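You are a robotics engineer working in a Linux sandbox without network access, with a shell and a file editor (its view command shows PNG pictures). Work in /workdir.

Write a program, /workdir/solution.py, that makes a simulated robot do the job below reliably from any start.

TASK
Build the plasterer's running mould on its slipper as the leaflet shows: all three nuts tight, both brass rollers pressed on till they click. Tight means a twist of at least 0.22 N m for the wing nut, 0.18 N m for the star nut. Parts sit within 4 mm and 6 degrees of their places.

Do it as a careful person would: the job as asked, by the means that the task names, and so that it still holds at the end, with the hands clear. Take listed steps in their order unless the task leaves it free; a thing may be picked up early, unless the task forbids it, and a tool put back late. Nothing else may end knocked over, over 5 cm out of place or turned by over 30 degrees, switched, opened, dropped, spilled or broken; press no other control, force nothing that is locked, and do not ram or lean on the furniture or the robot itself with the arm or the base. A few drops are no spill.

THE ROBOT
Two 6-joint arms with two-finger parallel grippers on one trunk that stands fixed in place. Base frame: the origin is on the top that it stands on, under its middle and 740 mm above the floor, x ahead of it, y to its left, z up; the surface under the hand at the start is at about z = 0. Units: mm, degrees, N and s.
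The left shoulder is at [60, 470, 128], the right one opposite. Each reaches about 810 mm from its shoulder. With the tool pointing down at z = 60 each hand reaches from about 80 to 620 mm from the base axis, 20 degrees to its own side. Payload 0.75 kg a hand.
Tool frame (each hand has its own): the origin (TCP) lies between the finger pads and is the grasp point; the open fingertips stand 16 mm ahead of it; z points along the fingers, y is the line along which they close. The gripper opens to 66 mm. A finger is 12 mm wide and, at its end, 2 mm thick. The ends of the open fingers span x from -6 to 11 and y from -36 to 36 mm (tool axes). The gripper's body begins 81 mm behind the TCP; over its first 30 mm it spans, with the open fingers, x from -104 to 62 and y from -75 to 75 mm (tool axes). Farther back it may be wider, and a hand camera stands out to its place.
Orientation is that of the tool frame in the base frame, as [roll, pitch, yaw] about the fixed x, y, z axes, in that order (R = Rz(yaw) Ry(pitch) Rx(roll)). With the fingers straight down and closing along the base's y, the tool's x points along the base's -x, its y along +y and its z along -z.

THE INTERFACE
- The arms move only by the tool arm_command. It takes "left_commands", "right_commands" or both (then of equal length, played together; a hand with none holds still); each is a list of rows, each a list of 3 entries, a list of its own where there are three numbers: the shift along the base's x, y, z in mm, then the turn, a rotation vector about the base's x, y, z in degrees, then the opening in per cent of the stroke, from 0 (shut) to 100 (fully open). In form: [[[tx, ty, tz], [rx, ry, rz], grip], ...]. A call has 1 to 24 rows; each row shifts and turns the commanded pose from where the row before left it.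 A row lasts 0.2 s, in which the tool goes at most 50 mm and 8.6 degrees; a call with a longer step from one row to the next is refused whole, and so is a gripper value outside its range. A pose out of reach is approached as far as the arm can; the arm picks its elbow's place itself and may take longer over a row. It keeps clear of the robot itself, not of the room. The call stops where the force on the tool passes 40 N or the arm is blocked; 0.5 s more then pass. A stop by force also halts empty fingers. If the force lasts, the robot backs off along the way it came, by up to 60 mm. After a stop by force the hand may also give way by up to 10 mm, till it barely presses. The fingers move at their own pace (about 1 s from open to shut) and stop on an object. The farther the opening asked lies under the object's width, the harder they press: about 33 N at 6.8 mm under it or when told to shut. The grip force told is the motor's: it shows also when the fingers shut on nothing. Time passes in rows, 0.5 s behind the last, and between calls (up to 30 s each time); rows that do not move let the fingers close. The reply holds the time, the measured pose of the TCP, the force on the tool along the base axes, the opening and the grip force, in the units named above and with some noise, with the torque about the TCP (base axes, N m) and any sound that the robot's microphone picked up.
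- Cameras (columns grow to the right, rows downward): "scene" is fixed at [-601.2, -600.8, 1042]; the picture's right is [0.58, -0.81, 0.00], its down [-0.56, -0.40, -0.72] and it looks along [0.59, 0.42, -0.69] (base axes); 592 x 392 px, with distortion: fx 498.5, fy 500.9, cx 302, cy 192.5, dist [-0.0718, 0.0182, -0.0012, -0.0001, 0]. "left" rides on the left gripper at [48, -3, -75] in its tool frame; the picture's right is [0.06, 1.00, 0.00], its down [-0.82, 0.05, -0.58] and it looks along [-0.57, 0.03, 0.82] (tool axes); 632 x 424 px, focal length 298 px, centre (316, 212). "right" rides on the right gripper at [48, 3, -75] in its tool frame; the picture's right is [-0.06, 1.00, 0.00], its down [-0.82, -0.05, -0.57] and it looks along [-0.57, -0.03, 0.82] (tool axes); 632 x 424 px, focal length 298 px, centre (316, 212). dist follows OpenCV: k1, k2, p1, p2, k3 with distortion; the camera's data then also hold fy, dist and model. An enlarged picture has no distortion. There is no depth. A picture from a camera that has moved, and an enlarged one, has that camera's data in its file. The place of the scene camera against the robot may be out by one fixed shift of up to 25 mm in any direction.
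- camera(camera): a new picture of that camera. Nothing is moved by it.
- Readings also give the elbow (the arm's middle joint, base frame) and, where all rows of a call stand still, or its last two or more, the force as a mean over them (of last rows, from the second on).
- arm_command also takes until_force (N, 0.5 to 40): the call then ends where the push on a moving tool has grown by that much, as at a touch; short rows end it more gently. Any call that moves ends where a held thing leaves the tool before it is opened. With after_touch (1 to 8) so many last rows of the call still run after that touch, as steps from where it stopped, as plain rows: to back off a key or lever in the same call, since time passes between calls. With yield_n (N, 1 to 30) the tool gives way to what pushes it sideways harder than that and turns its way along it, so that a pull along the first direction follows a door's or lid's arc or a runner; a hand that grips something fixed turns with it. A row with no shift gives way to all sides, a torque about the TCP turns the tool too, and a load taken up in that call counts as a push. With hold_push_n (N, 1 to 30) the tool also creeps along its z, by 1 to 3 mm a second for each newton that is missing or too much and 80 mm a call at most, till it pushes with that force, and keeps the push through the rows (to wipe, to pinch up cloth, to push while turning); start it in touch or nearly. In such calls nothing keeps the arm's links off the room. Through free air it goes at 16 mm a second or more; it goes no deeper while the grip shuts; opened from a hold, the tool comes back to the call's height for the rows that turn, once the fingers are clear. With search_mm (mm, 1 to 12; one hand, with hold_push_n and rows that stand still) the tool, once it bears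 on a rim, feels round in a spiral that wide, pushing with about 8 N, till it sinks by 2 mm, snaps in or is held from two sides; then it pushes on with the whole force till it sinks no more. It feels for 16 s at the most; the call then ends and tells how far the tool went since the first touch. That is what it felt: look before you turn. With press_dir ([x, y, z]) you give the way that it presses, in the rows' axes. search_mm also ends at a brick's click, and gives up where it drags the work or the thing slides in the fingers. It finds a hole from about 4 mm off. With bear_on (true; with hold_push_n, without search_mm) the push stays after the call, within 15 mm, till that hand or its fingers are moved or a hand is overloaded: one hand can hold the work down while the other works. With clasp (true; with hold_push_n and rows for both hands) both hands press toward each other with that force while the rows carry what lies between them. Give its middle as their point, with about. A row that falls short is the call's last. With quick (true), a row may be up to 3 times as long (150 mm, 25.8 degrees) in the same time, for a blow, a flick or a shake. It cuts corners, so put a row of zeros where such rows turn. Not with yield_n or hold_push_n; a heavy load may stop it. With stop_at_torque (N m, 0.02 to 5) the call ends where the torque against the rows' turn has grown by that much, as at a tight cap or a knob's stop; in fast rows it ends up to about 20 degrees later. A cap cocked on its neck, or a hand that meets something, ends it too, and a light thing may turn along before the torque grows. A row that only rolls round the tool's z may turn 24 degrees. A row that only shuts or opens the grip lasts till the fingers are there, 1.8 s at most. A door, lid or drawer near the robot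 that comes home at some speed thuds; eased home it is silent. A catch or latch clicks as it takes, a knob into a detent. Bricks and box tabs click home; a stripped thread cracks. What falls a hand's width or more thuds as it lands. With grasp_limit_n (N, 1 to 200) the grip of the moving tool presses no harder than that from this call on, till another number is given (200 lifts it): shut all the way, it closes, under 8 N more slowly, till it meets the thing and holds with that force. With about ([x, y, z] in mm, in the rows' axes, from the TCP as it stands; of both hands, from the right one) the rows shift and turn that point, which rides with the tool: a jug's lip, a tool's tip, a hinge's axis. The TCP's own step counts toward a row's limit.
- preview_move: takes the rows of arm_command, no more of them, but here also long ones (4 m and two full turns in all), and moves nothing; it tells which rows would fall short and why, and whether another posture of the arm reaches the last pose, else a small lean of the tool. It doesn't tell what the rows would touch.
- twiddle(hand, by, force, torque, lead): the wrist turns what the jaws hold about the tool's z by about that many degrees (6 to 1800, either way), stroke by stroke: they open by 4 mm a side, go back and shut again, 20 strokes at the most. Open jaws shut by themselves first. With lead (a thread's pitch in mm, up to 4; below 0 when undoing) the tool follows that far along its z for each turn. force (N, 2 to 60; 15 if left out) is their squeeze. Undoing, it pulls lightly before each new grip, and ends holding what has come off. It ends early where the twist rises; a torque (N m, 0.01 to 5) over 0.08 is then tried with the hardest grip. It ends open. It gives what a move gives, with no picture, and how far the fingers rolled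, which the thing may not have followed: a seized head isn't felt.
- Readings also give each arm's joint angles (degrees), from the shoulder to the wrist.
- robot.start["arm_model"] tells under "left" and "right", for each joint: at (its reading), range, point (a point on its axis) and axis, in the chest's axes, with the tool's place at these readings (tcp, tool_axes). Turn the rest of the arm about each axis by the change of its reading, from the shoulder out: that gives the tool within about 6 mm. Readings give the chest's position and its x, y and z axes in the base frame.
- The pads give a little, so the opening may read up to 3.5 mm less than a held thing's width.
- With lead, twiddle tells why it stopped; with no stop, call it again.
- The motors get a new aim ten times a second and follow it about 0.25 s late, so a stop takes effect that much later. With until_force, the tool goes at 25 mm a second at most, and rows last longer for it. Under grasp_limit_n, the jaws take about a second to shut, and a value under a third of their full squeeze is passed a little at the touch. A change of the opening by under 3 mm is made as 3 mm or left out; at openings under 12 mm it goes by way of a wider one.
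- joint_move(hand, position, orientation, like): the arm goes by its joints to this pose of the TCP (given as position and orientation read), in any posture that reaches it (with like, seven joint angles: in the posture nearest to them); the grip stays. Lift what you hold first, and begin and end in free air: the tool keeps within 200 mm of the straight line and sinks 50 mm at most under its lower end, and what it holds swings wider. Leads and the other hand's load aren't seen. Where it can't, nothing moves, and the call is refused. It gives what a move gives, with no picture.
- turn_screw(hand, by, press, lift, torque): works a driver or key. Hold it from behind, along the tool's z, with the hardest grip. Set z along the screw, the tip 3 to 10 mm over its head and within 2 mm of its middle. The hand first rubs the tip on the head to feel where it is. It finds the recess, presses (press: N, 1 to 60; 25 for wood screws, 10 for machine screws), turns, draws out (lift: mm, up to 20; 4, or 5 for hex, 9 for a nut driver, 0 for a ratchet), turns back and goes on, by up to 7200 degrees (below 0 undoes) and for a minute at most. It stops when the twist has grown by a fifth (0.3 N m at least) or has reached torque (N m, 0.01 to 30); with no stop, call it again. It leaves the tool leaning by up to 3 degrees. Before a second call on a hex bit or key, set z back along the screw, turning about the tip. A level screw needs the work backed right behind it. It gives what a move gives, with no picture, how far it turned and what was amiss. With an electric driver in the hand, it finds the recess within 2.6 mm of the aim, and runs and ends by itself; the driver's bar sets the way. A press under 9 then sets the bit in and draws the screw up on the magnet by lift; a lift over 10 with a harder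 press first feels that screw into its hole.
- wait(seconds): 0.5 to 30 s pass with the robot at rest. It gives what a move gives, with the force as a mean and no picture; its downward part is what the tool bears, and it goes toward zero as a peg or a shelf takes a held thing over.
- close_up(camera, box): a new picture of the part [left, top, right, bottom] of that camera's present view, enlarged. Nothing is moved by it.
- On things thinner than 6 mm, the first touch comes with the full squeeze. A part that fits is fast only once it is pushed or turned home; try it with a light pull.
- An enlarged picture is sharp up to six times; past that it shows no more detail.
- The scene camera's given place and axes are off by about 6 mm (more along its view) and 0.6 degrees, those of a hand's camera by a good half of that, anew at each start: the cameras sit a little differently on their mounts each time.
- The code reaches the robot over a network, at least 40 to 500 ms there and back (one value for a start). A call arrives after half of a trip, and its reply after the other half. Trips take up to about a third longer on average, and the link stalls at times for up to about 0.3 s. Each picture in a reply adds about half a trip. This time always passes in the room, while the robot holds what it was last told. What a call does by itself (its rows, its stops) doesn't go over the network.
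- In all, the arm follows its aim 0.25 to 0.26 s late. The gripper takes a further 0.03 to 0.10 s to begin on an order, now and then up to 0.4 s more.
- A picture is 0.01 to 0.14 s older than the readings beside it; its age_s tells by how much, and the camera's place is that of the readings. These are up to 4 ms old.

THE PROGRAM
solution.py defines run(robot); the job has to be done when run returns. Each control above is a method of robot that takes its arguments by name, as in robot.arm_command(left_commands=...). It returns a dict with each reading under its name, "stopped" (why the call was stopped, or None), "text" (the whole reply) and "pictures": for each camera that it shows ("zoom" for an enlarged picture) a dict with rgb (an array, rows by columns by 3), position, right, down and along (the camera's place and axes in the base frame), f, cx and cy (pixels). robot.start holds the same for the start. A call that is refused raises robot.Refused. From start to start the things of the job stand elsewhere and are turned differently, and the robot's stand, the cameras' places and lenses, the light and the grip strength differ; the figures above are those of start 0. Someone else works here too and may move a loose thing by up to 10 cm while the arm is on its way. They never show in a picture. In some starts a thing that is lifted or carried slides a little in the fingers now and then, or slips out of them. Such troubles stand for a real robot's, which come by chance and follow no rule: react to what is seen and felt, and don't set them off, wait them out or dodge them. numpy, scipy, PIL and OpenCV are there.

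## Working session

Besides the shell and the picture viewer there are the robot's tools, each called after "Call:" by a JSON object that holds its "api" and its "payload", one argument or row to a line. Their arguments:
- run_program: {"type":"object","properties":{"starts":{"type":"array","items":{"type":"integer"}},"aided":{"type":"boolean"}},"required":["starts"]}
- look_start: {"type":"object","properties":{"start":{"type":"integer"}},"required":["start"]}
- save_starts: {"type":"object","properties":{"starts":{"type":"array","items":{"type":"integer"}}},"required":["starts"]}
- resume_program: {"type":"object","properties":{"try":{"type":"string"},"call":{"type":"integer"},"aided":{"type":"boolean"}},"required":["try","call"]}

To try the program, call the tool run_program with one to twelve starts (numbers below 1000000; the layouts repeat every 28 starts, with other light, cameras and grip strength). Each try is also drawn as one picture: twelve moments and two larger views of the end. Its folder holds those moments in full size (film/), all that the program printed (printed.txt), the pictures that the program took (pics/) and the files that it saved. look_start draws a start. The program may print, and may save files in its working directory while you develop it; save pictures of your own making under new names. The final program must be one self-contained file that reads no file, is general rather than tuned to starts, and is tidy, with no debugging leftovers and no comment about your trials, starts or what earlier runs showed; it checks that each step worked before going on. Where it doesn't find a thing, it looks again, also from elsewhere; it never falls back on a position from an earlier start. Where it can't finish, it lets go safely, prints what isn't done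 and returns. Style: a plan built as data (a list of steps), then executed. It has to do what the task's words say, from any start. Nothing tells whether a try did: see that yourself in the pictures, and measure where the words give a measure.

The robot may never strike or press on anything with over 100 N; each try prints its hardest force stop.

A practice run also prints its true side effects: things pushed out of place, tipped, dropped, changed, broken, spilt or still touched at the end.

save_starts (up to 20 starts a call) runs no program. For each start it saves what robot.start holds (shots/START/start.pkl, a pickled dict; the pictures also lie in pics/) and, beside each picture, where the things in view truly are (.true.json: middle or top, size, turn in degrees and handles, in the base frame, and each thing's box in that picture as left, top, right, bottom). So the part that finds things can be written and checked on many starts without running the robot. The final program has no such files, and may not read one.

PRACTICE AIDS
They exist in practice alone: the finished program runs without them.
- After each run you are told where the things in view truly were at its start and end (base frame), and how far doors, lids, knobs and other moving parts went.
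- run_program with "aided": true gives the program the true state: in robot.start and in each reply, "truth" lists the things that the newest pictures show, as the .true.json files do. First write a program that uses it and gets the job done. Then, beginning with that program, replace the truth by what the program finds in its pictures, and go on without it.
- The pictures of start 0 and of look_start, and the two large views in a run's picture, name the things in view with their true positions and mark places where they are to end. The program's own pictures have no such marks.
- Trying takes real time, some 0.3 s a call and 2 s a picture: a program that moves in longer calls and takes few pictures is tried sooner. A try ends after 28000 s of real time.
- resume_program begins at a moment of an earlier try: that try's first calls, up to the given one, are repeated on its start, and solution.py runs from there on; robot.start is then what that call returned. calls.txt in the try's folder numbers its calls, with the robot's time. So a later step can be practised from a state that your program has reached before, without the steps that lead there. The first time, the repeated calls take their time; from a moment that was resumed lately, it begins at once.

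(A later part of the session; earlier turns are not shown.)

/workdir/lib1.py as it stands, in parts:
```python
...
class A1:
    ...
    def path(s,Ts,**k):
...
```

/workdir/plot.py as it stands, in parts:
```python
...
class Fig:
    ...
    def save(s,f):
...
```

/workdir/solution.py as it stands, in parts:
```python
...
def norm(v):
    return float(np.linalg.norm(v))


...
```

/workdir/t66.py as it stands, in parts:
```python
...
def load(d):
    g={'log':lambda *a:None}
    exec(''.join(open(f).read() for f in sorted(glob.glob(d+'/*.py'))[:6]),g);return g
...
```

Call:
{"api": "run_program", "payload": {
  "starts": [329,330,331,332,333,334,335,336,337,338,339,340],
  "aided": false
}}

```text
start 329: the program ran to its end; ended at 1808 s after 1296 calls; force stops 0; side effects: none; picture: runs/053_start329/film.png
truly, at the start (base frame, mm): mould slipper middle [198.0, -44.0, 27.0], turned -73.0 degrees; mould stock middle [215.0, 195.0, 83.0], turned -90.0 degrees; zinc template middle [161.0, 314.0, 89.0], turned -90.0 degrees; mould brace middle [179.0, -336.0, 48.0], turned -115.0 degrees; thick washer middle [14.0, -276.0, 16.0], turned -89.0 degrees; mould brace middle [300.0, -285.0, 48.0], turned -97.0 degrees; thick washer middle [12.0, -340.0, 21.0], turned -90.0 degrees; wing nut middle [69.0, -247.0, 20.0], turned -70.0 degrees; guide roller middle [39.0, 88.0, 9.0], turned -101.0 degrees; wing nut middle [60.0, -339.0, 20.0], turned -119.0 degrees; guide roller middle [11.0, 226.0, 9.0], turned -124.0 degrees; star nut middle [48.0, 281.0, 15.0], turned -126.0 degrees; masking tape roll middle [510.0, 450.0, 18.0], turned -90.0 degrees
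truly, at the end (base frame, mm): mould slipper middle [197.0, -6.0, 27.0], turned -89.0 degrees; mould stock middle [197.0, -6.0, 83.0], turned -89.0 degrees; zinc template middle [182.0, -8.0, 98.0], turned -89.0 degrees; mould brace middle [238.0, 61.0, 69.0], turned 91.0 degrees; thick washer middle [241.0, -112.0, 36.0], turned 167.0 degrees; mould brace middle [240.0, -71.0, 69.0], turned -89.0 degrees; thick washer middle [237.0, 102.0, 36.0], turned 174.0 degrees; wing nut middle [241.0, -112.0, 50.0], turned -163.0 degrees; guide roller middle [149.0, -122.0, 31.0], turned -95.0 degrees; wing nut middle [237.0, 102.0, 50.0], turned 166.0 degrees; guide roller middle [145.0, 108.0, 31.0], turned -114.0 degrees; star nut middle [209.0, -6.0, 164.0], turned 156.0 degrees; masking tape roll middle [510.0, 450.0, 18.0], turned -90.0 degrees; leaflet middle [420.0, 23.0, 133.0], turned -90.0 degrees
The running mould is built.

start 330: the program ran to its end; ended at 1944 s after 2078 calls; force stops 0; side effects: none; picture: runs/053_start330/film.png
truly, at the start (base frame, mm): mould slipper middle [222.0, -22.0, 27.0], turned -105.0 degrees; mould stock middle [215.0, 195.0, 83.0], turned -90.0 degrees; zinc template middle [161.0, 314.0, 89.0], turned -90.0 degrees; mould brace middle [172.0, -356.0, 48.0], turned -78.0 degrees; thick washer middle [12.0, -260.0, 21.0], turned -90.0 degrees; mould brace middle [295.0, -297.0, 48.0], turned -90.0 degrees; thick washer middle [12.0, -340.0, 21.0], turned -90.0 degrees; wing nut middle [56.0, -282.0, 20.0], turned -52.0 degrees; guide roller middle [1.0, 116.0, 9.0], turned -128.0 degrees; wing nut middle [73.0, -340.0, 20.0], turned -105.0 degrees; guide roller middle [112.0, 261.0, 9.0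], turned -96.0 degrees; star nut middle [-19.0, 213.0, 15.0], turned -128.0 degrees; masking tape roll middle [510.0, 450.0, 18.0], turned -90.0 degrees
truly, at the end (base frame, mm): mould slipper middle [201.0, -2.0, 27.0], turned -89.0 degrees; mould stock middle [201.0, -2.0, 83.0], turned -89.0 degrees; zinc template middle [185.0, -4.0, 98.0], turned -90.0 degrees; mould brace middle [244.0, -67.0, 69.0], turned -89.0 degrees; thick washer middle [246.0, -107.0, 36.0], turned -101.0 degrees; mould brace middle [241.0, 65.0, 69.0], turned 92.0 degrees; wing nut middle [240.0, 106.0, 50.0], turned -91.0 degrees; guide roller middle [154.0, -118.0, 31.0], turned -134.0 degrees; wing nut middle [245.0, -107.0, 50.0], turned -161.0 degrees; guide roller middle [148.0, 112.0, 31.0], turned -5.0 degrees; star nut middle [213.0, -2.0, 164.0], turned -146.0 degrees; masking tape roll middle [510.0, 450.0, 18.0], turned -90.0 degrees; leaflet middle [473.0, -88.0, 133.0], turned -95.0 degrees
fit roller (left): the roller isn't where it was
The running mould is built.

start 331: the program ran to its end; ended at 1532 s after 1554 calls; force stops 0; side effects: none; picture: runs/053_start331/film.png
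truly, at the start (base frame, mm): mould slipper middle [190.0, 3.0, 27.0], turned -73.0 degrees; mould stock middle [215.0, 195.0, 83.0], turned -90.0 degrees; zinc template middle [161.0, 314.0, 89.0], turned -90.0 degrees; mould brace middle [123.0, -278.0, 48.0], turned -84.0 degrees; thick washer middle [12.0, -260.0, 21.0], turned -90.0 degrees; mould brace middle [272.0, -342.0, 48.0], turned -82.0 degrees; thick washer middle [12.0, -340.0, 21.0], turned -90.0 degrees; wing nut middle [56.0, -274.0, 20.0], turned -73.0 degrees; guide roller middle [33.0, 127.0, 9.0], turned -115.0 degrees; wing nut middle [51.0, -340.0, 20.0], turned -107.0 degrees; guide roller middle [111.0, 247.0, 9.0], turned -99.0 degrees; star nut middle [49.0, 312.0, 15.0], turned -91.0 degrees; masking tape roll middle [510.0, 450.0, 18.0], turned -90.0 degrees
truly, at the end (base frame, mm): mould slipper middle [191.0, -4.0, 27.0], turned -86.0 degrees; mould stock middle [191.0, -4.0, 83.0], turned -87.0 degrees; zinc template middle [176.0, -6.0, 98.0], turned -87.0 degrees; mould brace middle [237.0, -67.0, 69.0], turned -86.0 degrees; thick washer middle [241.0, -108.0, 36.0], turned -136.0 degrees; mould brace middle [228.0, 63.0, 69.0], turned 94.0 degrees; wing nut middle [226.0, 105.0, 50.0], turned -90.0 degrees; guide roller middle [149.0, -123.0, 31.0], turned -121.0 degrees; wing nut middle [241.0, -108.0, 50.0], turned -147.0 degrees; guide roller middle [133.0, 107.0, 31.0], turned -100.0 degrees; star nut middle [203.0, -4.0, 164.0], turned -91.0 degrees; masking tape roll middle [510.0, 450.0, 18.0], turned -90.0 degrees
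The running mould is built.

start 332: the program ran to its end; ended at 1739 s after 1206 calls; force stops 0; side effects: none; picture: runs/053_start332/film.png
truly, at the start (base frame, mm): mould slipper middle [158.0, -5.0, 27.0], turned -80.0 degrees; mould stock middle [215.0, 195.0, 83.0], turned -90.0 degrees; zinc template middle [161.0, 314.0, 89.0], turned -90.0 degrees; mould brace middle [175.0, -281.0, 48.0], turned -72.0 degrees; thick washer middle [12.0, -260.0, 21.0], turned -90.0 degrees; mould brace middle [253.0, -237.0, 48.0], turned -71.0 degrees; thick washer middle [21.0, -321.0, 11.0], turned -85.0 degrees; wing nut middle [61.0, -261.0, 20.0], turned -87.0 degrees; guide roller middle [115.0, 267.0, 9.0], turned -123.0 degrees; wing nut middle [82.0, -320.0, 20.0], turned -94.0 degrees; guide roller middle [-29.0, 269.0, 9.0], turned -124.0 degrees; star nut middle [63.0, 201.0, 15.0], turned -91.0 degrees; masking tape roll middle [510.0, 450.0, 18.0], turned -90.0 degrees
truly, at the end (base frame, mm): mould slipper middle [185.0, -3.0, 27.0], turned -86.0 degrees; mould stock middle [185.0, -3.0, 83.0], turned -86.0 degrees; zinc template middle [170.0, -5.0, 98.0], turned -86.0 degrees; mould brace middle [232.0, -66.0, 69.0], turned -86.0 degrees; thick washer middle [235.0, -107.0, 36.0], turned -118.0 degrees; mould brace middle [222.0, 66.0, 69.0], turned 95.0 degrees; wing nut middle [219.0, 107.0, 50.0], turned 171.0 degrees; guide roller middle [127.0, 108.0, 31.0], turned -46.0 degrees; wing nut middle [236.0, -106.0, 50.0], turned 178.0 degrees; guide roller middle [144.0, -122.0, 31.0], turned -118.0 degrees; star nut middle [197.0, -2.0, 164.0], turned -85.0 degrees; masking tape roll middle [510.0, 450.0,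 18.0], turned -90.0 degrees
fit washer (left): the washer isn't where it was
The running mould is built.

start 333: the program ran to its end; ended at 2553 s after 2788 calls; force stops 0; side effects: none; picture: runs/053_start333/film.png
truly, at the start (base frame, mm): mould slipper middle [168.0, -57.0, 27.0], turned -96.0 degrees; mould stock middle [215.0, 195.0, 83.0], turned -90.0 degrees; zinc template middle [161.0, 314.0, 89.0], turned -90.0 degrees; mould brace middle [148.0, -270.0, 48.0], turned -53.0 degrees; thick washer middle [25.0, -294.0, 11.0], turned -85.0 degrees; mould brace middle [243.0, -324.0, 48.0], turned -98.0 degrees; thick washer middle [12.0, -340.0, 21.0], turned -90.0 degrees; wing nut middle [66.0, -279.0, 20.0], turned -71.0 degrees; guide roller middle [42.0, 184.0, 9.0], turned -70.0 degrees; wing nut middle [67.0, -345.0, 20.0], turned -104.0 degrees; guide roller middle [126.0, 140.0, 9.0], turned -74.0 degrees; star nut middle [38.0, 277.0, 15.0], turned -101.0 degrees; leaflet middle [420.0, -91.0, 133.0], turned -98.0 degrees
truly, at the end (base frame, mm): mould slipper middle [193.0, -8.0, 27.0], turned -91.0 degrees; mould stock middle [193.0, -9.0, 83.0], turned -92.0 degrees; zinc template middle [178.0, -11.0, 98.0], turned -92.0 degrees; mould brace middle [233.0, -75.0, 69.0], turned -91.0 degrees; thick washer middle [232.0, -117.0, 36.0], turned 177.0 degrees; mould brace middle [237.0, 57.0, 69.0], turned 89.0 degrees; wing nut middle [233.0, -116.0, 50.0], turned -32.0 degrees; guide roller middle [141.0, -122.0, 31.0], turned -72.0 degrees; wing nut middle [238.0, 97.0, 50.0], turned 175.0 degrees; guide roller middle [146.0, 108.0, 31.0], turned -49.0 degrees; star nut middle [205.0, -9.0, 164.0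], turned -154.0 degrees; masking tape roll middle [510.0, 450.0, 18.0], turned -90.0 degrees; leaflet middle [420.0, -91.0, 133.0], turned -98.0 degrees
fit washer (left): the fingers don't get round the washer
fit washer (left): the fingers don't get round the washer
fit washer (left): the fingers don't get round the washer
fit washer (left): the washer slipped out of the fingers
fit washer (left): the washer isn't where it should be
fit washer (left): there is no room to put the washer down
The running mould is built.

start 334: the program ran to its end; ended at 1960 s after 1832 calls; force stops 0; side effects: none; picture: runs/053_start334/film.png
truly, at the start (base frame, mm): mould slipper middle [193.0, -4.0, 27.0], turned -63.0 degrees; mould stock middle [215.0, 195.0, 83.0], turned -90.0 degrees; zinc template middle [161.0, 314.0, 89.0], turned -90.0 degrees; mould brace middle [164.0, -329.0, 48.0], turned -53.0 degrees; thick washer middle [18.0, -276.0, 16.0], turned -81.0 degrees; mould brace middle [293.0, -323.0, 48.0], turned -55.0 degrees; thick washer middle [12.0, -340.0, 21.0], turned -90.0 degrees; wing nut middle [70.0, -271.0, 20.0], turned -69.0 degrees; guide roller middle [155.0, 246.0, 9.0], turned -81.0 degrees; wing nut middle [59.0, -338.0, 20.0], turned -105.0 degrees; guide roller middle [42.0, 162.0, 9.0], turned -55.0 degrees; star nut middle [70.0, 274.0, 15.0], turned -116.0 degrees; leaflet middle [465.0, -3.0, 133.0], turned -94.0 degrees
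truly, at the end (base frame, mm): mould slipper middle [201.0, -7.0, 27.0], turned -89.0 degrees; mould stock middle [201.0, -7.0, 83.0], turned -89.0 degrees; zinc template middle [187.0, -9.0, 98.0], turned -89.0 degrees; mould brace middle [244.0, -73.0, 69.0], turned -89.0 degrees; thick washer middle [244.0, -114.0, 36.0], turned -133.0 degrees; mould brace middle [242.0, 60.0, 69.0], turned 91.0 degrees; thick washer middle [242.0, 100.0, 36.0], turned -108.0 degrees; wing nut middle [242.0, 100.0, 50.0], turned -100.0 degrees; guide roller middle [150.0, 107.0, 31.0], turned -7.0 degrees; wing nut middle [245.0, -113.0, 50.0], turned -100.0 degrees; guide roller middle [153.0, -123.0, 31.0], turned -61.0 degrees; star nut middle [213.0, -7.0, 164.0], turned -86.0 degrees; masking tape roll middle [510.0, 450.0, 18.0], turned -90.0 degrees
fit brace (right): the brace slipped out of the fingers
The running mould is built.

start 335: the program ran to its end; ended at 1693 s after 1102 calls; force stops 0; side effects: none; picture: runs/053_start335/film.png
truly, at the start (base frame, mm): mould slipper middle [203.0, 6.0, 27.0], turned -106.0 degrees; mould stock middle [215.0, 195.0, 83.0], turned -90.0 degrees; zinc template middle [161.0, 314.0, 89.0], turned -90.0 degrees; mould brace middle [133.0, -267.0, 48.0], turned -73.0 degrees; thick washer middle [12.0, -260.0, 21.0], turned -90.0 degrees; mould brace middle [217.0, -278.0, 48.0], turned -105.0 degrees; thick washer middle [12.0, -340.0, 21.0], turned -90.0 degrees; wing nut middle [58.0, -251.0, 20.0], turned -64.0 degrees; guide roller middle [37.0, 152.0, 9.0], turned -64.0 degrees; wing nut middle [75.0, -321.0, 20.0], turned -100.0 degrees; guide roller middle [-16.0, 130.0, 9.0], turned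 -59.0 degrees; star nut middle [86.0, 274.0, 15.0], turned -99.0 degrees; masking tape roll middle [510.0, 450.0, 18.0], turned -90.0 degrees
truly, at the end (base frame, mm): mould slipper middle [208.0, -1.0, 27.0], turned -89.0 degrees; mould stock middle [208.0, -2.0, 83.0], turned -89.0 degrees; zinc template middle [193.0, -4.0, 98.0], turned -89.0 degrees; mould brace middle [250.0, -67.0, 69.0], turned -89.0 degrees; thick washer middle [251.0, -107.0, 36.0], turned -152.0 degrees; mould brace middle [249.0, 65.0, 69.0], turned 91.0 degrees; wing nut middle [251.0, -107.0, 50.0], turned -52.0 degrees; guide roller middle [156.0, 113.0, 31.0], turned -58.0 degrees; wing nut middle [248.0, 106.0, 50.0], turned 81.0 degrees; guide roller middle [159.0, -117.0, 31.0], turned -55.0 degrees; star nut middle [220.0, -1.0, 164.0], turned -97.0 degrees; masking tape roll middle [510.0, 450.0, 18.0], turned -90.0 degrees
fit template (left): the template slipped out of the fingers
The running mould is built.

start 336: the program ran to its end; ended at 1458 s after 1387 calls; force stops 0; side effects: none; picture: runs/053_start336/film.png
truly, at the start (base frame, mm): mould slipper middle [146.0, 2.0, 27.0], turned -83.0 degrees; mould stock middle [215.0, 195.0, 83.0], turned -90.0 degrees; zinc template middle [161.0, 314.0, 89.0], turned -90.0 degrees; mould brace middle [152.0, -267.0, 48.0], turned -66.0 degrees; thick washer middle [15.0, -275.0, 16.0], turned -93.0 degrees; mould brace middle [380.0, -300.0, 48.0], turned -133.0 degrees; thick washer middle [12.0, -340.0, 21.0], turned -90.0 degrees; wing nut middle [68.0, -249.0, 20.0], turned -59.0 degrees; guide roller middle [69.0, 199.0, 9.0], turned -110.0 degrees; wing nut middle [77.0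, -338.0, 20.0], turned -109.0 degrees; guide roller middle [32.0, 148.0, 9.0], turned -111.0 degrees; star nut middle [31.0, 327.0, 15.0], turned -90.0 degrees; masking tape roll middle [510.0, 450.0, 18.0], turned -90.0 degrees
truly, at the end (base frame, mm): mould slipper middle [188.0, -4.0, 27.0], turned -90.0 degrees; mould stock middle [188.0, -4.0, 83.0], turned -90.0 degrees; zinc template middle [172.0, -5.0, 98.0], turned -91.0 degrees; mould brace middle [230.0, -70.0, 69.0], turned -90.0 degrees; thick washer middle [230.0, -109.0, 36.0], turned 134.0 degrees; mould brace middle [229.0, 63.0, 69.0], turned 91.0 degrees; thick washer middle [229.0, 104.0, 36.0], turned 173.0 degrees; wing nut middle [230.0, -110.0, 50.0], turned -153.0 degrees; guide roller middle [137.0, 111.0, 31.0], turned -124.0 degrees; wing nut middle [229.0, 103.0, 50.0], turned 87.0 degrees; guide roller middle [138.0, -119.0, 31.0], turned -111.0 degrees; star nut middle [200.0, -4.0, 164.0], turned -75.0 degrees; masking tape roll middle [510.0, 450.0, 18.0], turned -90.0 degrees; leaflet middle [418.0, 27.0, 133.0], turned -98.0 degrees
The running mould is built.

start 337: the program ran to its end; ended at 1177 s after 703 calls; force stops 0; side effects: none; picture: runs/053_start337/film.png
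truly, at the start (base frame, mm): mould slipper middle [178.0, -1.0, 27.0], turned -110.0 degrees; mould stock middle [215.0, 195.0, 83.0], turned -90.0 degrees; zinc template middle [161.0, 314.0, 89.0], turned -90.0 degrees; mould brace middle [200.0, -228.0, 48.0], turned -96.0 degrees; thick washer middle [12.0, -260.0, 21.0], turned -90.0 degrees; mould brace middle [267.0, -263.0, 48.0], turned -102.0 degrees; thick washer middle [32.0, -313.0, 11.0], turned -97.0 degrees; wing nut middle [63.0, -256.0, 20.0], turned -81.0 degrees; guide roller middle [43.0, 166.0, 9.0], turned -100.0 degrees; wing nut middle [80.0, -323.0, 20.0], turned -96.0 degrees; guide roller middle [-36.0, 197.0, 9.0], turned -73.0 degrees; star nut middle [67.0, 316.0, 15.0], turned -118.0 degrees; masking tape roll middle [510.0, 450.0, 18.0], turned -90.0 degrees; leaflet middle [458.0, -152.0, 133.0], turned -78.0 degrees
truly, at the end (base frame, mm): mould slipper middle [202.0, 0.0, 27.0], turned -93.0 degrees; mould stock middle [202.0, 0.0, 83.0], turned -93.0 degrees; zinc template middle [161.0, 314.0, 89.0], turned -90.0 degrees; mould brace middle [240.0, -69.0, 69.0], turned -93.0 degrees; thick washer middle [251.0, 103.0, 37.0], turned -61.0 degrees; mould brace middle [249.0, 62.0, 70.0], turned 87.0 degrees; thick washer middle [238.0, -109.0, 36.0], turned -138.0 degrees; wing nut middle [88.0, -205.0, 8.0], turned -62.0 degrees; guide roller middle [43.0, 166.0, 9.0], turned -100.0 degrees; wing nut middle [238.0, -109.0, 50.0], turned 107.0 degrees; guide roller middle [-36.0, 197.0, 9.0], turned -73.0 degrees; star nut middle [67.0, 316.0, 15.0], turned -118.0 degrees; masking tape roll middle [510.0, 450.0, 18.0], turned -90.0 degrees; leaflet middle [458.0, -152.0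, 133.0], turned -78.0 degrees
fit wing nut (right): the wing nut slipped out of the fingers
fit wing nut (left): the left hand can't get at the wing nut
fit wing nut (left): the left hand can't get at the wing nut
fit wing nut (left): the left hand can't get at the wing nut
fit wing nut (left): the left hand can't get at the wing nut
fit wing nut (left): the left hand can't get at the wing nut
fit wing nut (left): the left hand can't get at the wing nut
fit wing nut (left): the left hand can't get at the wing nut
fit wing nut (left): the left hand can't get at the wing nut
fit wing nut (left): the left hand can't get at the wing nut
fit wing nut (left): the left hand can't get at the wing nut
Not done: fit wing nut (left); tighten wing nut (left); fit template (left); fit star nut (left); tighten star nut (left); fit roller (left); press roller (left); fit roller (right); press roller (right); clear hands (right)

start 338: the program ran to its end; ended at 1465 s after 1216 calls; force stops 0; side effects: none; picture: runs/053_start338/film.png
truly, at the start (base frame, mm): mould slipper middle [212.0, -24.0, 27.0], turned -74.0 degrees; mould stock middle [215.0, 195.0, 83.0], turned -90.0 degrees; zinc template middle [161.0, 314.0, 89.0], turned -90.0 degrees; mould brace middle [177.0, -349.0, 48.0], turned -92.0 degrees; thick washer middle [23.0, -282.0, 11.0], turned -101.0 degrees; mould brace middle [256.0, -339.0, 48.0], turned -117.0 degrees; thick washer middle [16.0, -320.0, 11.0], turned -88.0 degrees; wing nut middle [81.0, -267.0, 20.0], turned -61.0 degrees; guide roller middle [136.0, 157.0, 9.0], turned -88.0 degrees; wing nut middle [67.0, -329.0, 20.0], turned -98.0 degrees; guide roller middle [-2.0, 285.0, 9.0], turned -76.0 degrees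; star nut middle [-6.0, 228.0, 15.0], turned -63.0 degrees; masking tape roll middle [510.0, 450.0, 18.0], turned -90.0 degrees; leaflet middle [485.0, -46.0, 133.0], turned -86.0 degrees
truly, at the end (base frame, mm): mould slipper middle [196.0, -7.0, 27.0], turned -87.0 degrees; mould stock middle [196.0, -7.0, 83.0], turned -88.0 degrees; zinc template middle [182.0, -10.0, 98.0], turned -88.0 degrees; mould brace middle [242.0, -71.0, 69.0], turned -87.0 degrees; mould brace middle [234.0, 61.0, 69.0], turned 93.0 degrees; thick washer middle [244.0, -112.0, 36.0], turned -135.0 degrees; wing nut middle [244.0, -111.0, 50.0], turned -103.0 degrees; guide roller middle [140.0, 105.0, 31.0], turned -132.0 degrees; wing nut middle [232.0, 102.0, 50.0], turned 88.0 degrees; guide roller middle [153.0, -125.0, 31.0], turned -55.0 degrees; star nut middle [208.0, -6.0, 164.0], turned -81.0 degrees; masking tape roll middle [510.0, 450.0, 18.0], turned -90.0 degrees; leaflet middle [485.0, -46.0, 133.0], turned -86.0 degrees
fit washer (left): the washer isn't where it should be
fit wing nut (left): the fingers missed the wing nut
The running mould is built.

start 339: the program ran to its end; ended at 1993 s after 1476 calls; force stops 0; side effects: none; picture: runs/053_start339/film.png
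truly, at the start (base frame, mm): mould slipper middle [159.0, 7.0, 27.0], turned -101.0 degrees; mould stock middle [215.0, 195.0, 83.0], turned -90.0 degrees; zinc template middle [161.0, 314.0, 89.0], turned -90.0 degrees; mould brace middle [172.0, -272.0, 48.0], turned -102.0 degrees; thick washer middle [26.0, -300.0, 11.0], turned -86.0 degrees; mould brace middle [289.0, -260.0, 48.0], turned -92.0 degrees; thick washer middle [28.0, -340.0, 16.0], turned -88.0 degrees; wing nut middle [68.0, -263.0, 20.0], turned -79.0 degrees; guide roller middle [173.0, 240.0, 9.0], turned -51.0 degrees; wing nut middle [65.0, -340.0, 20.0], turned -94.0 degrees; guide roller middle [120.0, 224.0, 9.0], turned -103.0 degrees; star nut middle [37.0, 264.0, 15.0], turned -55.0 degrees; masking tape roll middle [510.0, 450.0, 18.0], turned -90.0 degrees; leaflet middle [478.0, -107.0, 133.0], turned -98.0 degrees
truly, at the end (base frame, mm): mould slipper middle [190.0, -5.0, 27.0], turned -87.0 degrees; mould stock middle [189.0, -5.0, 83.0], turned -87.0 degrees; zinc template middle [174.0, -9.0, 98.0], turned -87.0 degrees; mould brace middle [235.0, -69.0, 69.0], turned -87.0 degrees; thick washer middle [237.0, -110.0, 36.0], turned 160.0 degrees; mould brace middle [229.0, 63.0, 69.0], turned 93.0 degrees; thick washer middle [227.0, 104.0, 36.0], turned -173.0 degrees; wing nut middle [237.0, -110.0, 50.0], turned -52.0 degrees; guide roller middle [145.0, -122.0, 31.0], turned 40.0 degrees; wing nut middle [227.0, 104.0, 50.0], turned 167.0 degrees; guide roller middle [134.0, 108.0, 31.0], turned -86.0 degrees; star nut middle [201.0, -5.0, 164.0], turned -24.0 degrees; masking tape roll middle [510.0, 450.0, 18.0], turned -90.0 degrees; leaflet middle [478.0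, -107.0, 133.0], turned -98.0 degrees
fit washer (left): the washer isn't where it should be
fit washer (left): the washer isn't where it should be
The running mould is built.

start 340: the program ran to its end; ended at 2899 s after 1679 calls; force stops 0; side effects: none; picture: runs/053_start340/film.png
truly, at the start (base frame, mm): mould slipper middle [169.0, -57.0, 27.0], turned -104.0 degrees; mould stock middle [215.0, 195.0, 83.0], turned -90.0 degrees; zinc template middle [161.0, 314.0, 89.0], turned -90.0 degrees; mould brace middle [187.0, -315.0, 48.0], turned -87.0 degrees; thick washer middle [27.0, -289.0, 11.0], turned -93.0 degrees; mould brace middle [296.0, -346.0, 48.0], turned -89.0 degrees; thick washer middle [27.0, -341.0, 16.0], turned -82.0 degrees; wing nut middle [70.0, -267.0, 20.0], turned -77.0 degrees; guide roller middle [115.0, 202.0, 9.0], turned -93.0 degrees; wing nut middle [83.0, -328.0, 20.0], turned -101.0 degrees; guide roller middle [53.0, 220.0, 9.0], turned -83.0 degrees; star nut middle [167.0, 393.0, 15.0], turned -101.0 degrees; masking tape roll middle [510.0, 450.0, 18.0], turned -90.0 degrees; leaflet middle [486.0, -107.0, 133.0], turned -93.0 degrees
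truly, at the end (base frame, mm): mould slipper middle [200.0, -4.0, 27.0], turned -87.0 degrees; mould stock middle [199.0, -4.0, 83.0], turned -88.0 degrees; zinc template middle [184.0, -6.0, 98.0], turned -88.0 degrees; mould brace middle [245.0, -68.0, 69.0], turned -87.0 degrees; thick washer middle [247.0, -108.0, 36.0], turned -93.0 degrees; mould brace middle [238.0, 63.0, 69.0], turned 94.0 degrees; thick washer middle [236.0, 105.0, 36.0], turned -47.0 degrees; wing nut middle [247.0, -108.0, 50.0], turned -150.0 degrees; guide roller middle [144.0, 108.0, 31.0], turned -92.0 degrees; wing nut middle [236.0, 105.0, 50.0], turned 76.0 degrees; guide roller middle [156.0, -122.0, 31.0], turned -96.0 degrees; star nut middle [211.0, -4.0, 164.0], turned -115.0 degrees; masking tape roll middle [510.0, 450.0, 18.0], turned -90.0 degrees; leaflet middle [486.0, -107.0, 133.0], turned -93.0 degrees
fit washer (left): the washer isn't where it should be
fit washer (left): the washer slipped out of the fingers
fit washer (left): the washer isn't where it was
The running mould is built.
```

```bash
cd /workdir && cmp solution.py old/solution_053.py && cmp solution.py runs/053_start340/solution.py && echo same; ls runs/053_start333 runs/053_start333/film; cat runs/053_start333/printed.txt | tail -5
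cat > /tmp/w/judge.py <<'E'
import numpy as np
# slipper(x,y,yaw); then listed parts (kind,x,y,z,yaw) from the run's report
R={
329:((197,-6,-89),[('stock',197,-6,83,-89),('tmpl',182,-8,98,-89),('brace',238,61,69,91),('washer',241,-112,36,0),('brace',240,-71,69,-89),('washer',237,102,36,0),('wing',241,-112,50,0),('roller',149,-122,31,0),('wing',237,102,50,0),('roller',145,108,31,0),('star',209,-6,164,0)]),
330:((201,-2,-89),[('stock',201,-2,83,-89),('tmpl',185,-4,98,-90),('brace',244,-67,69,-89),('washer',246,-107,36,0),('brace',241,65,69,92),('wing',240,106,50,0),('roller',154,-118,31,0),('wing',245,-107,50,0),('roller',148,112,31,0),('star',213,-2,164,0)]),
331:((191,-4,-86),[('stock',191,-4,83,-87),('tmpl',176,-6,98,-87),('brace',237,-67,69,-86),('washer',241,-108,36,0),('brace',228,63,69,94),('wing',226,105,50,0),('roller',149,-123,31,0),('wing',241,-108,50,0),('roller',133,107,31,0),('star',203,-4,164,0)]),
332:((185,-3,-86),[('stock',185,-3,83,-86),('tmpl',170,-5,98,-86),('brace',232,-66,69,-86),('washer',235,-107,36,0),('brace',222,66,69,95),('wing',219,107,50,0),('roller',127,108,31,0),('wing',236,-106,50,0),('roller',144,-122,31,0),('star',197,-2,164,0)]),
333:((193,-8,-91),[('stock',193,-9,83,-92),('tmpl',178,-11,98,-92),('brace',233,-75,69,-91),('washer',232,-117,36,0),('brace',237,57,69,89),('wing',233,-116,50,0),('roller',141,-122,31,0),('wing',238,97,50,0),('roller',146,108,31,0),('star',205,-9,164,0)]),
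334:((201,-7,-89),[('stock',201,-7,83,-89),('tmpl',187,-9,98,-89),('brace',244,-73,69,-89),('washer',244,-114,36,0),('brace',242,60,69,91),('washer',242,100,36,0),('wing',242,100,50,0),('roller',150,107,31,0),('wing',245,-113,50,0),('roller',153,-123,31,0),('star',213,-7,164,0)]),
335:((208,-1,-89),[('stock',208,-2,83,-89),('tmpl',193,-4,98,-89),('brace',250,-67,69,-89),('washer',251,-107,36,0),('brace',249,65,69,91),('wing',251,-107,50,0),('roller',156,113,31,0),('wing',248,106,50,0),('roller',159,-117,31,0),('star',220,-1,164,0)]),
336:((188,-4,-90),[('stock',188,-4,83,-90),('tmpl',172,-5,98,-91),('brace',230,-70,69,-90),('washer',230,-109,36,0),('brace',229,63,69,91),('washer',229,104,36,0),('wing',230,-110,50,0),('roller',137,111,31,0),('wing',229,103,50,0),('roller',138,-119,31,0),('star',200,-4,164,0)]),
338:((196,-7,-87),[('stock',196,-7,83,-88),('tmpl',182,-10,98,-88),('brace',242,-71,69,-87),('brace',234,61,69,93),('washer',244,-112,36,0),('wing',244,-111,50,0),('roller',140,105,31,0),('wing',232,102,50,0),('roller',153,-125,31,0),('star',208,-6,164,0)]),
339:((190,-5,-87),[('stock',189,-5,83,-87),('tmpl',174,-9,98,-87),('brace',235,-69,69,-87),('washer',237,-110,36,0),('brace',229,63,69,93),('washer',227,104,36,0),('wing',237,-110,50,0),('roller',145,-122,31,0),('wing',227,104,50,0),('roller',134,108,31,0),('star',201,-5,164,0)]),
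340:((200,-4,-87),[('stock',199,-4,83,-88),('tmpl',184,-6,98,-88),('brace',245,-68,69,-87),('washer',247,-108,36,0),('brace',238,63,69,94),('washer',236,105,36,0),('wing',247,-108,50,0),('roller',144,108,31,0),('wing',236,105,50,0),('roller',156,-122,31,0),('star',211,-4,164,0)])}
N={'stock':(0,0),'tmpl':(-15,-2),'brace':(42,65.8),'washer':(42,107),'wing':(42,107),'roller':(-50,115),'star':(12,0)}
for s,((x,y,a),P) in R.items():
    t=np.radians(a+90);M=np.array([[np.cos(t),np.sin(t)],[-np.sin(t),np.cos(t)]]);w=[];an=[]
    for k,px,py,pz,pa in P:
        l=M@(px-x,py-y);n=np.array(N[k],float)
        if k in('brace','washer','wing','roller'): n[1]*=np.sign(l[1])
        w.append((round(np.linalg.norm(l-n),1),k))
        if k in('stock','tmpl','brace'): an.append(abs((pa-a+90)%180-90))
    print(s,'worst offset',max(w),'worst turn',max(an))
E
python3 /tmp/w/judge.py
```

```text
same
runs/053_start333:
calls.txt
film
film.png
pics
printed.txt
solution.py

runs/053_start333/film:
00_0s.png
01_92s.png
02_153s.png
03_237s.png
04_367s.png
05_566s.png
06_906s.png
07_1127s.png
08_1392s.png
09_1719s.png
10_2117s.png
11_2553s.png
fit washer (left): the fingers don't get round the washer
fit washer (left): the washer slipped out of the fingers
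fit washer (left): the washer isn't where it should be
fit washer (left): there is no room to put the washer down
The running mould is built.
329 worst offset (np.float64(0.5), 'brace') worst turn 0
330 worst offset (np.float64(1.7), 'washer') worst turn 1
331 worst offset (np.float64(1.6), 'brace') worst turn 1
332 worst offset (np.float64(1.8), 'wing') worst turn 1
333 worst offset (np.float64(1.7), 'wing') worst turn 1
334 worst offset (np.float64(1.1), 'wing') worst turn 0
335 worst offset (np.float64(1.5), 'brace') worst turn 0
336 worst offset (np.float64(2.0), 'washer') worst turn 1
338 worst offset (np.float64(1.1), 'roller') worst turn 1
339 worst offset (np.float64(1.7), 'tmpl') worst turn 0
340 worst offset (np.float64(1.4), 'tmpl') worst turn 1
```

View /workdir/runs/053_start333/film.png

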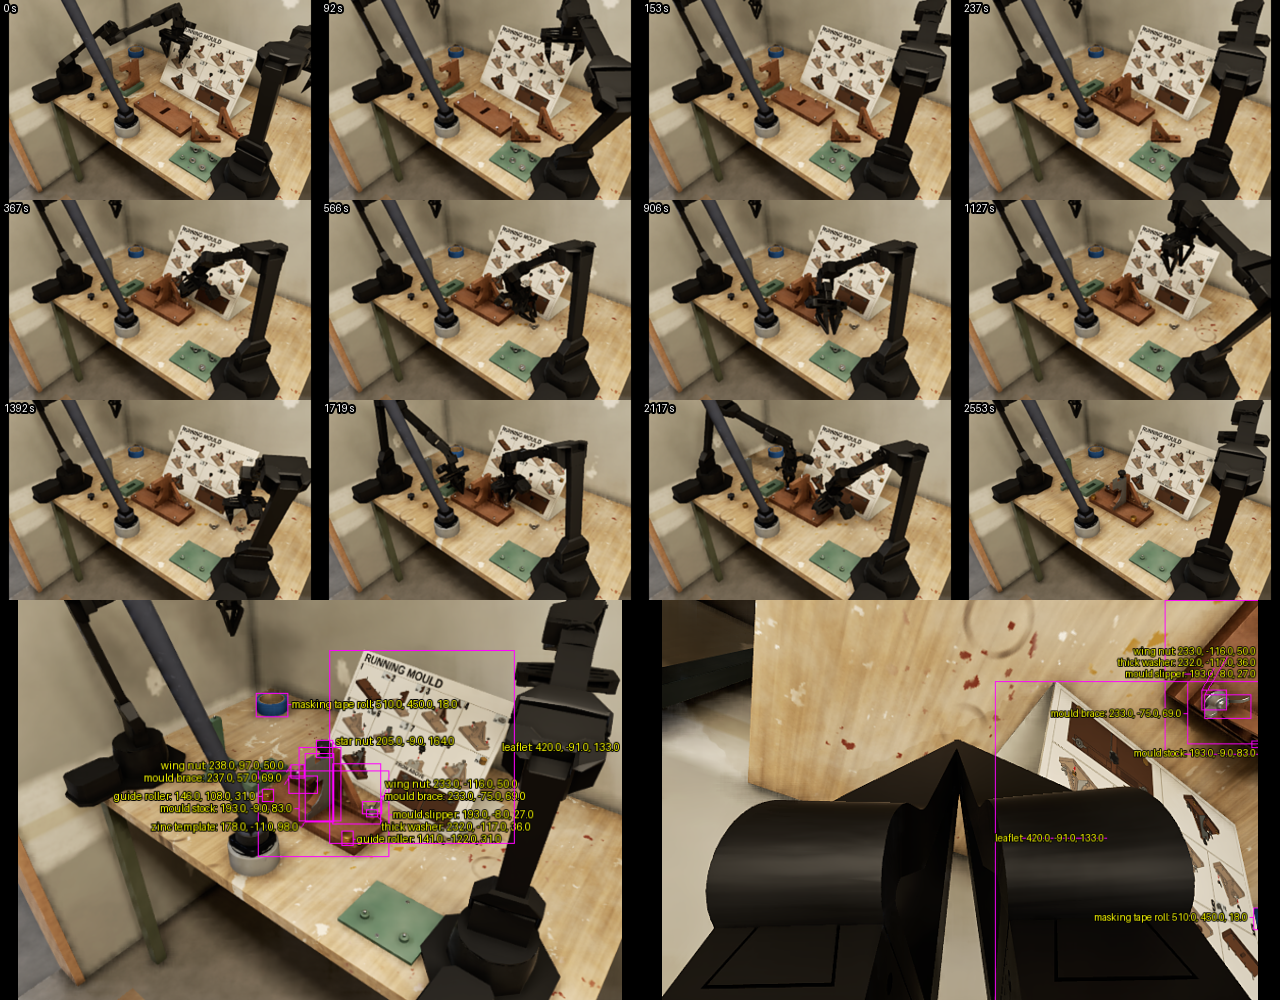

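View /workdir/runs/053_start337/film.png

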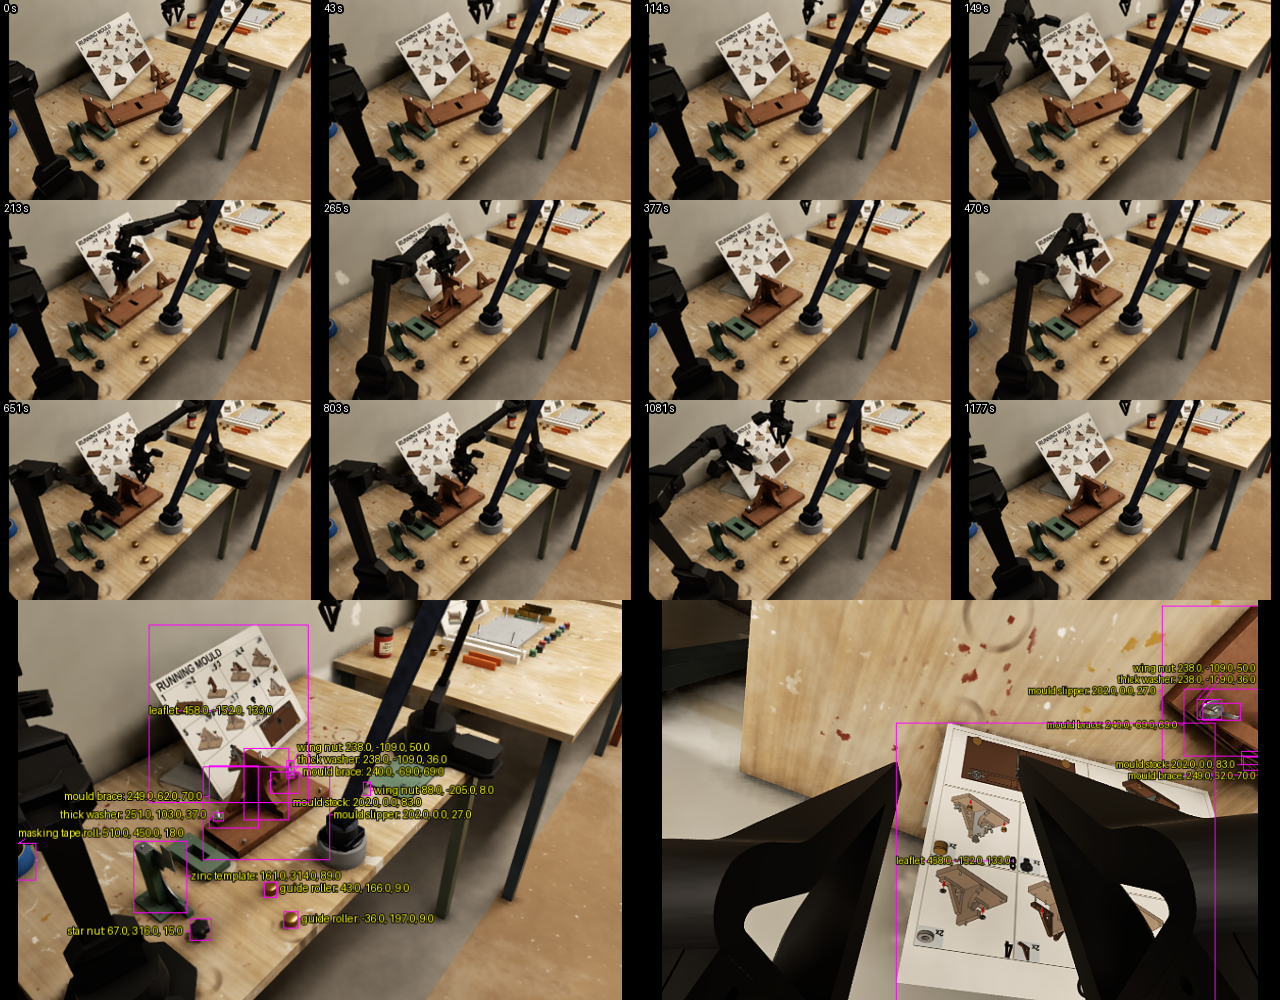

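```bash
cd /workdir && head -5 runs/053_start333/calls.txt; grep -c -i "snap\|click" runs/053_start3*/calls.txt; cat > /tmp/w/mw.py <<'E'
import glob,json,os,numpy as np
from PIL import Image,ImageDraw
W={330:(240,106),331:(226,105),332:(219,107),333:(238,97),335:(248,106),338:(232,102)}
out=Image.new('RGB',(6*260,2*260))
for i,(s,(x,y)) in enumerate(W.items()):
    fs=sorted(glob.glob(f'runs/053_start{s}/pics/*.json'),key=lambda f:int(os.path.basename(f).split('_')[0]));c=[]
    for f in fs[len(fs)//2:]:
        d=json.load(open(f))
        if 'position' not in d or not os.path.exists(f[:-5]+'.png'): continue
        v=np.array([x,y,42.])-d['position'];z=v@d['along']
        if z<40: continue
        u,w=d['cx']+d['f']*(v@d['right'])/z,d['cy']+d['f']*(v@d['down'])/z
        sz=Image.open(f[:-5]+'.png').size
        if 90<u<sz[0]-90 and 70<w<sz[1]-70 and d['f']/z>2.5: c.append((f,u,w,d['f']/z))
    for j,(f,u,w,k) in enumerate([c[-1],c[-3]] if len(c)>2 else c):
        r=42*k;im=Image.open(f[:-5]+'.png').convert('RGB').crop((u-r,w-r,u+r,w+r)).resize((260,260));ImageDraw.Draw(im).text((4,4),f'{s} {os.path.basename(f)[:-5]}',fill=(255,255,0));out.paste(im,(i*260,j*260))
out.save('m.png')
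E
timeout 200 python3 /tmp/w/mw.py
```

```text
1 2.9 s arm_command
2 5.2 s arm_command
3 10.0 s arm_command
4 15.4 s arm_command
5 16.5 s arm_command
runs/053_start329/calls.txt:0
runs/053_start330/calls.txt:0
runs/053_start331/calls.txt:0
runs/053_start332/calls.txt:0
runs/053_start333/calls.txt:0
runs/053_start334/calls.txt:0
runs/053_start335/calls.txt:0
runs/053_start336/calls.txt:0
runs/053_start337/calls.txt:0
runs/053_start338/calls.txt:0
runs/053_start339/calls.txt:0
runs/053_start340/calls.txt:0
```

View /workdir/m.png

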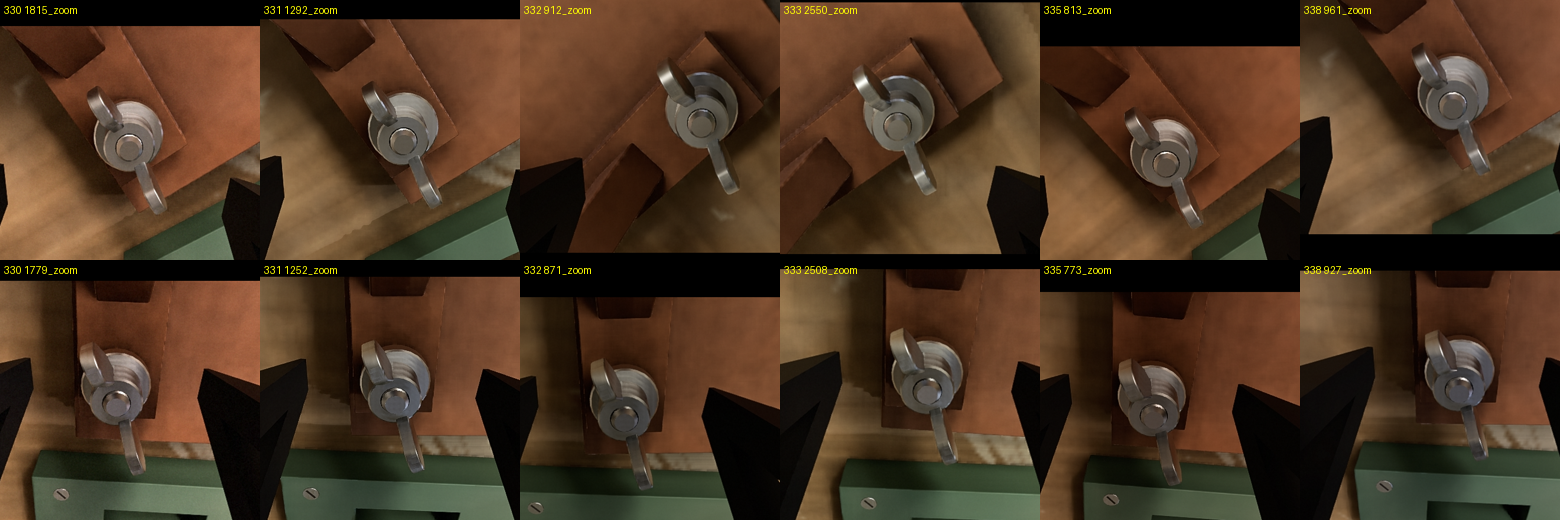

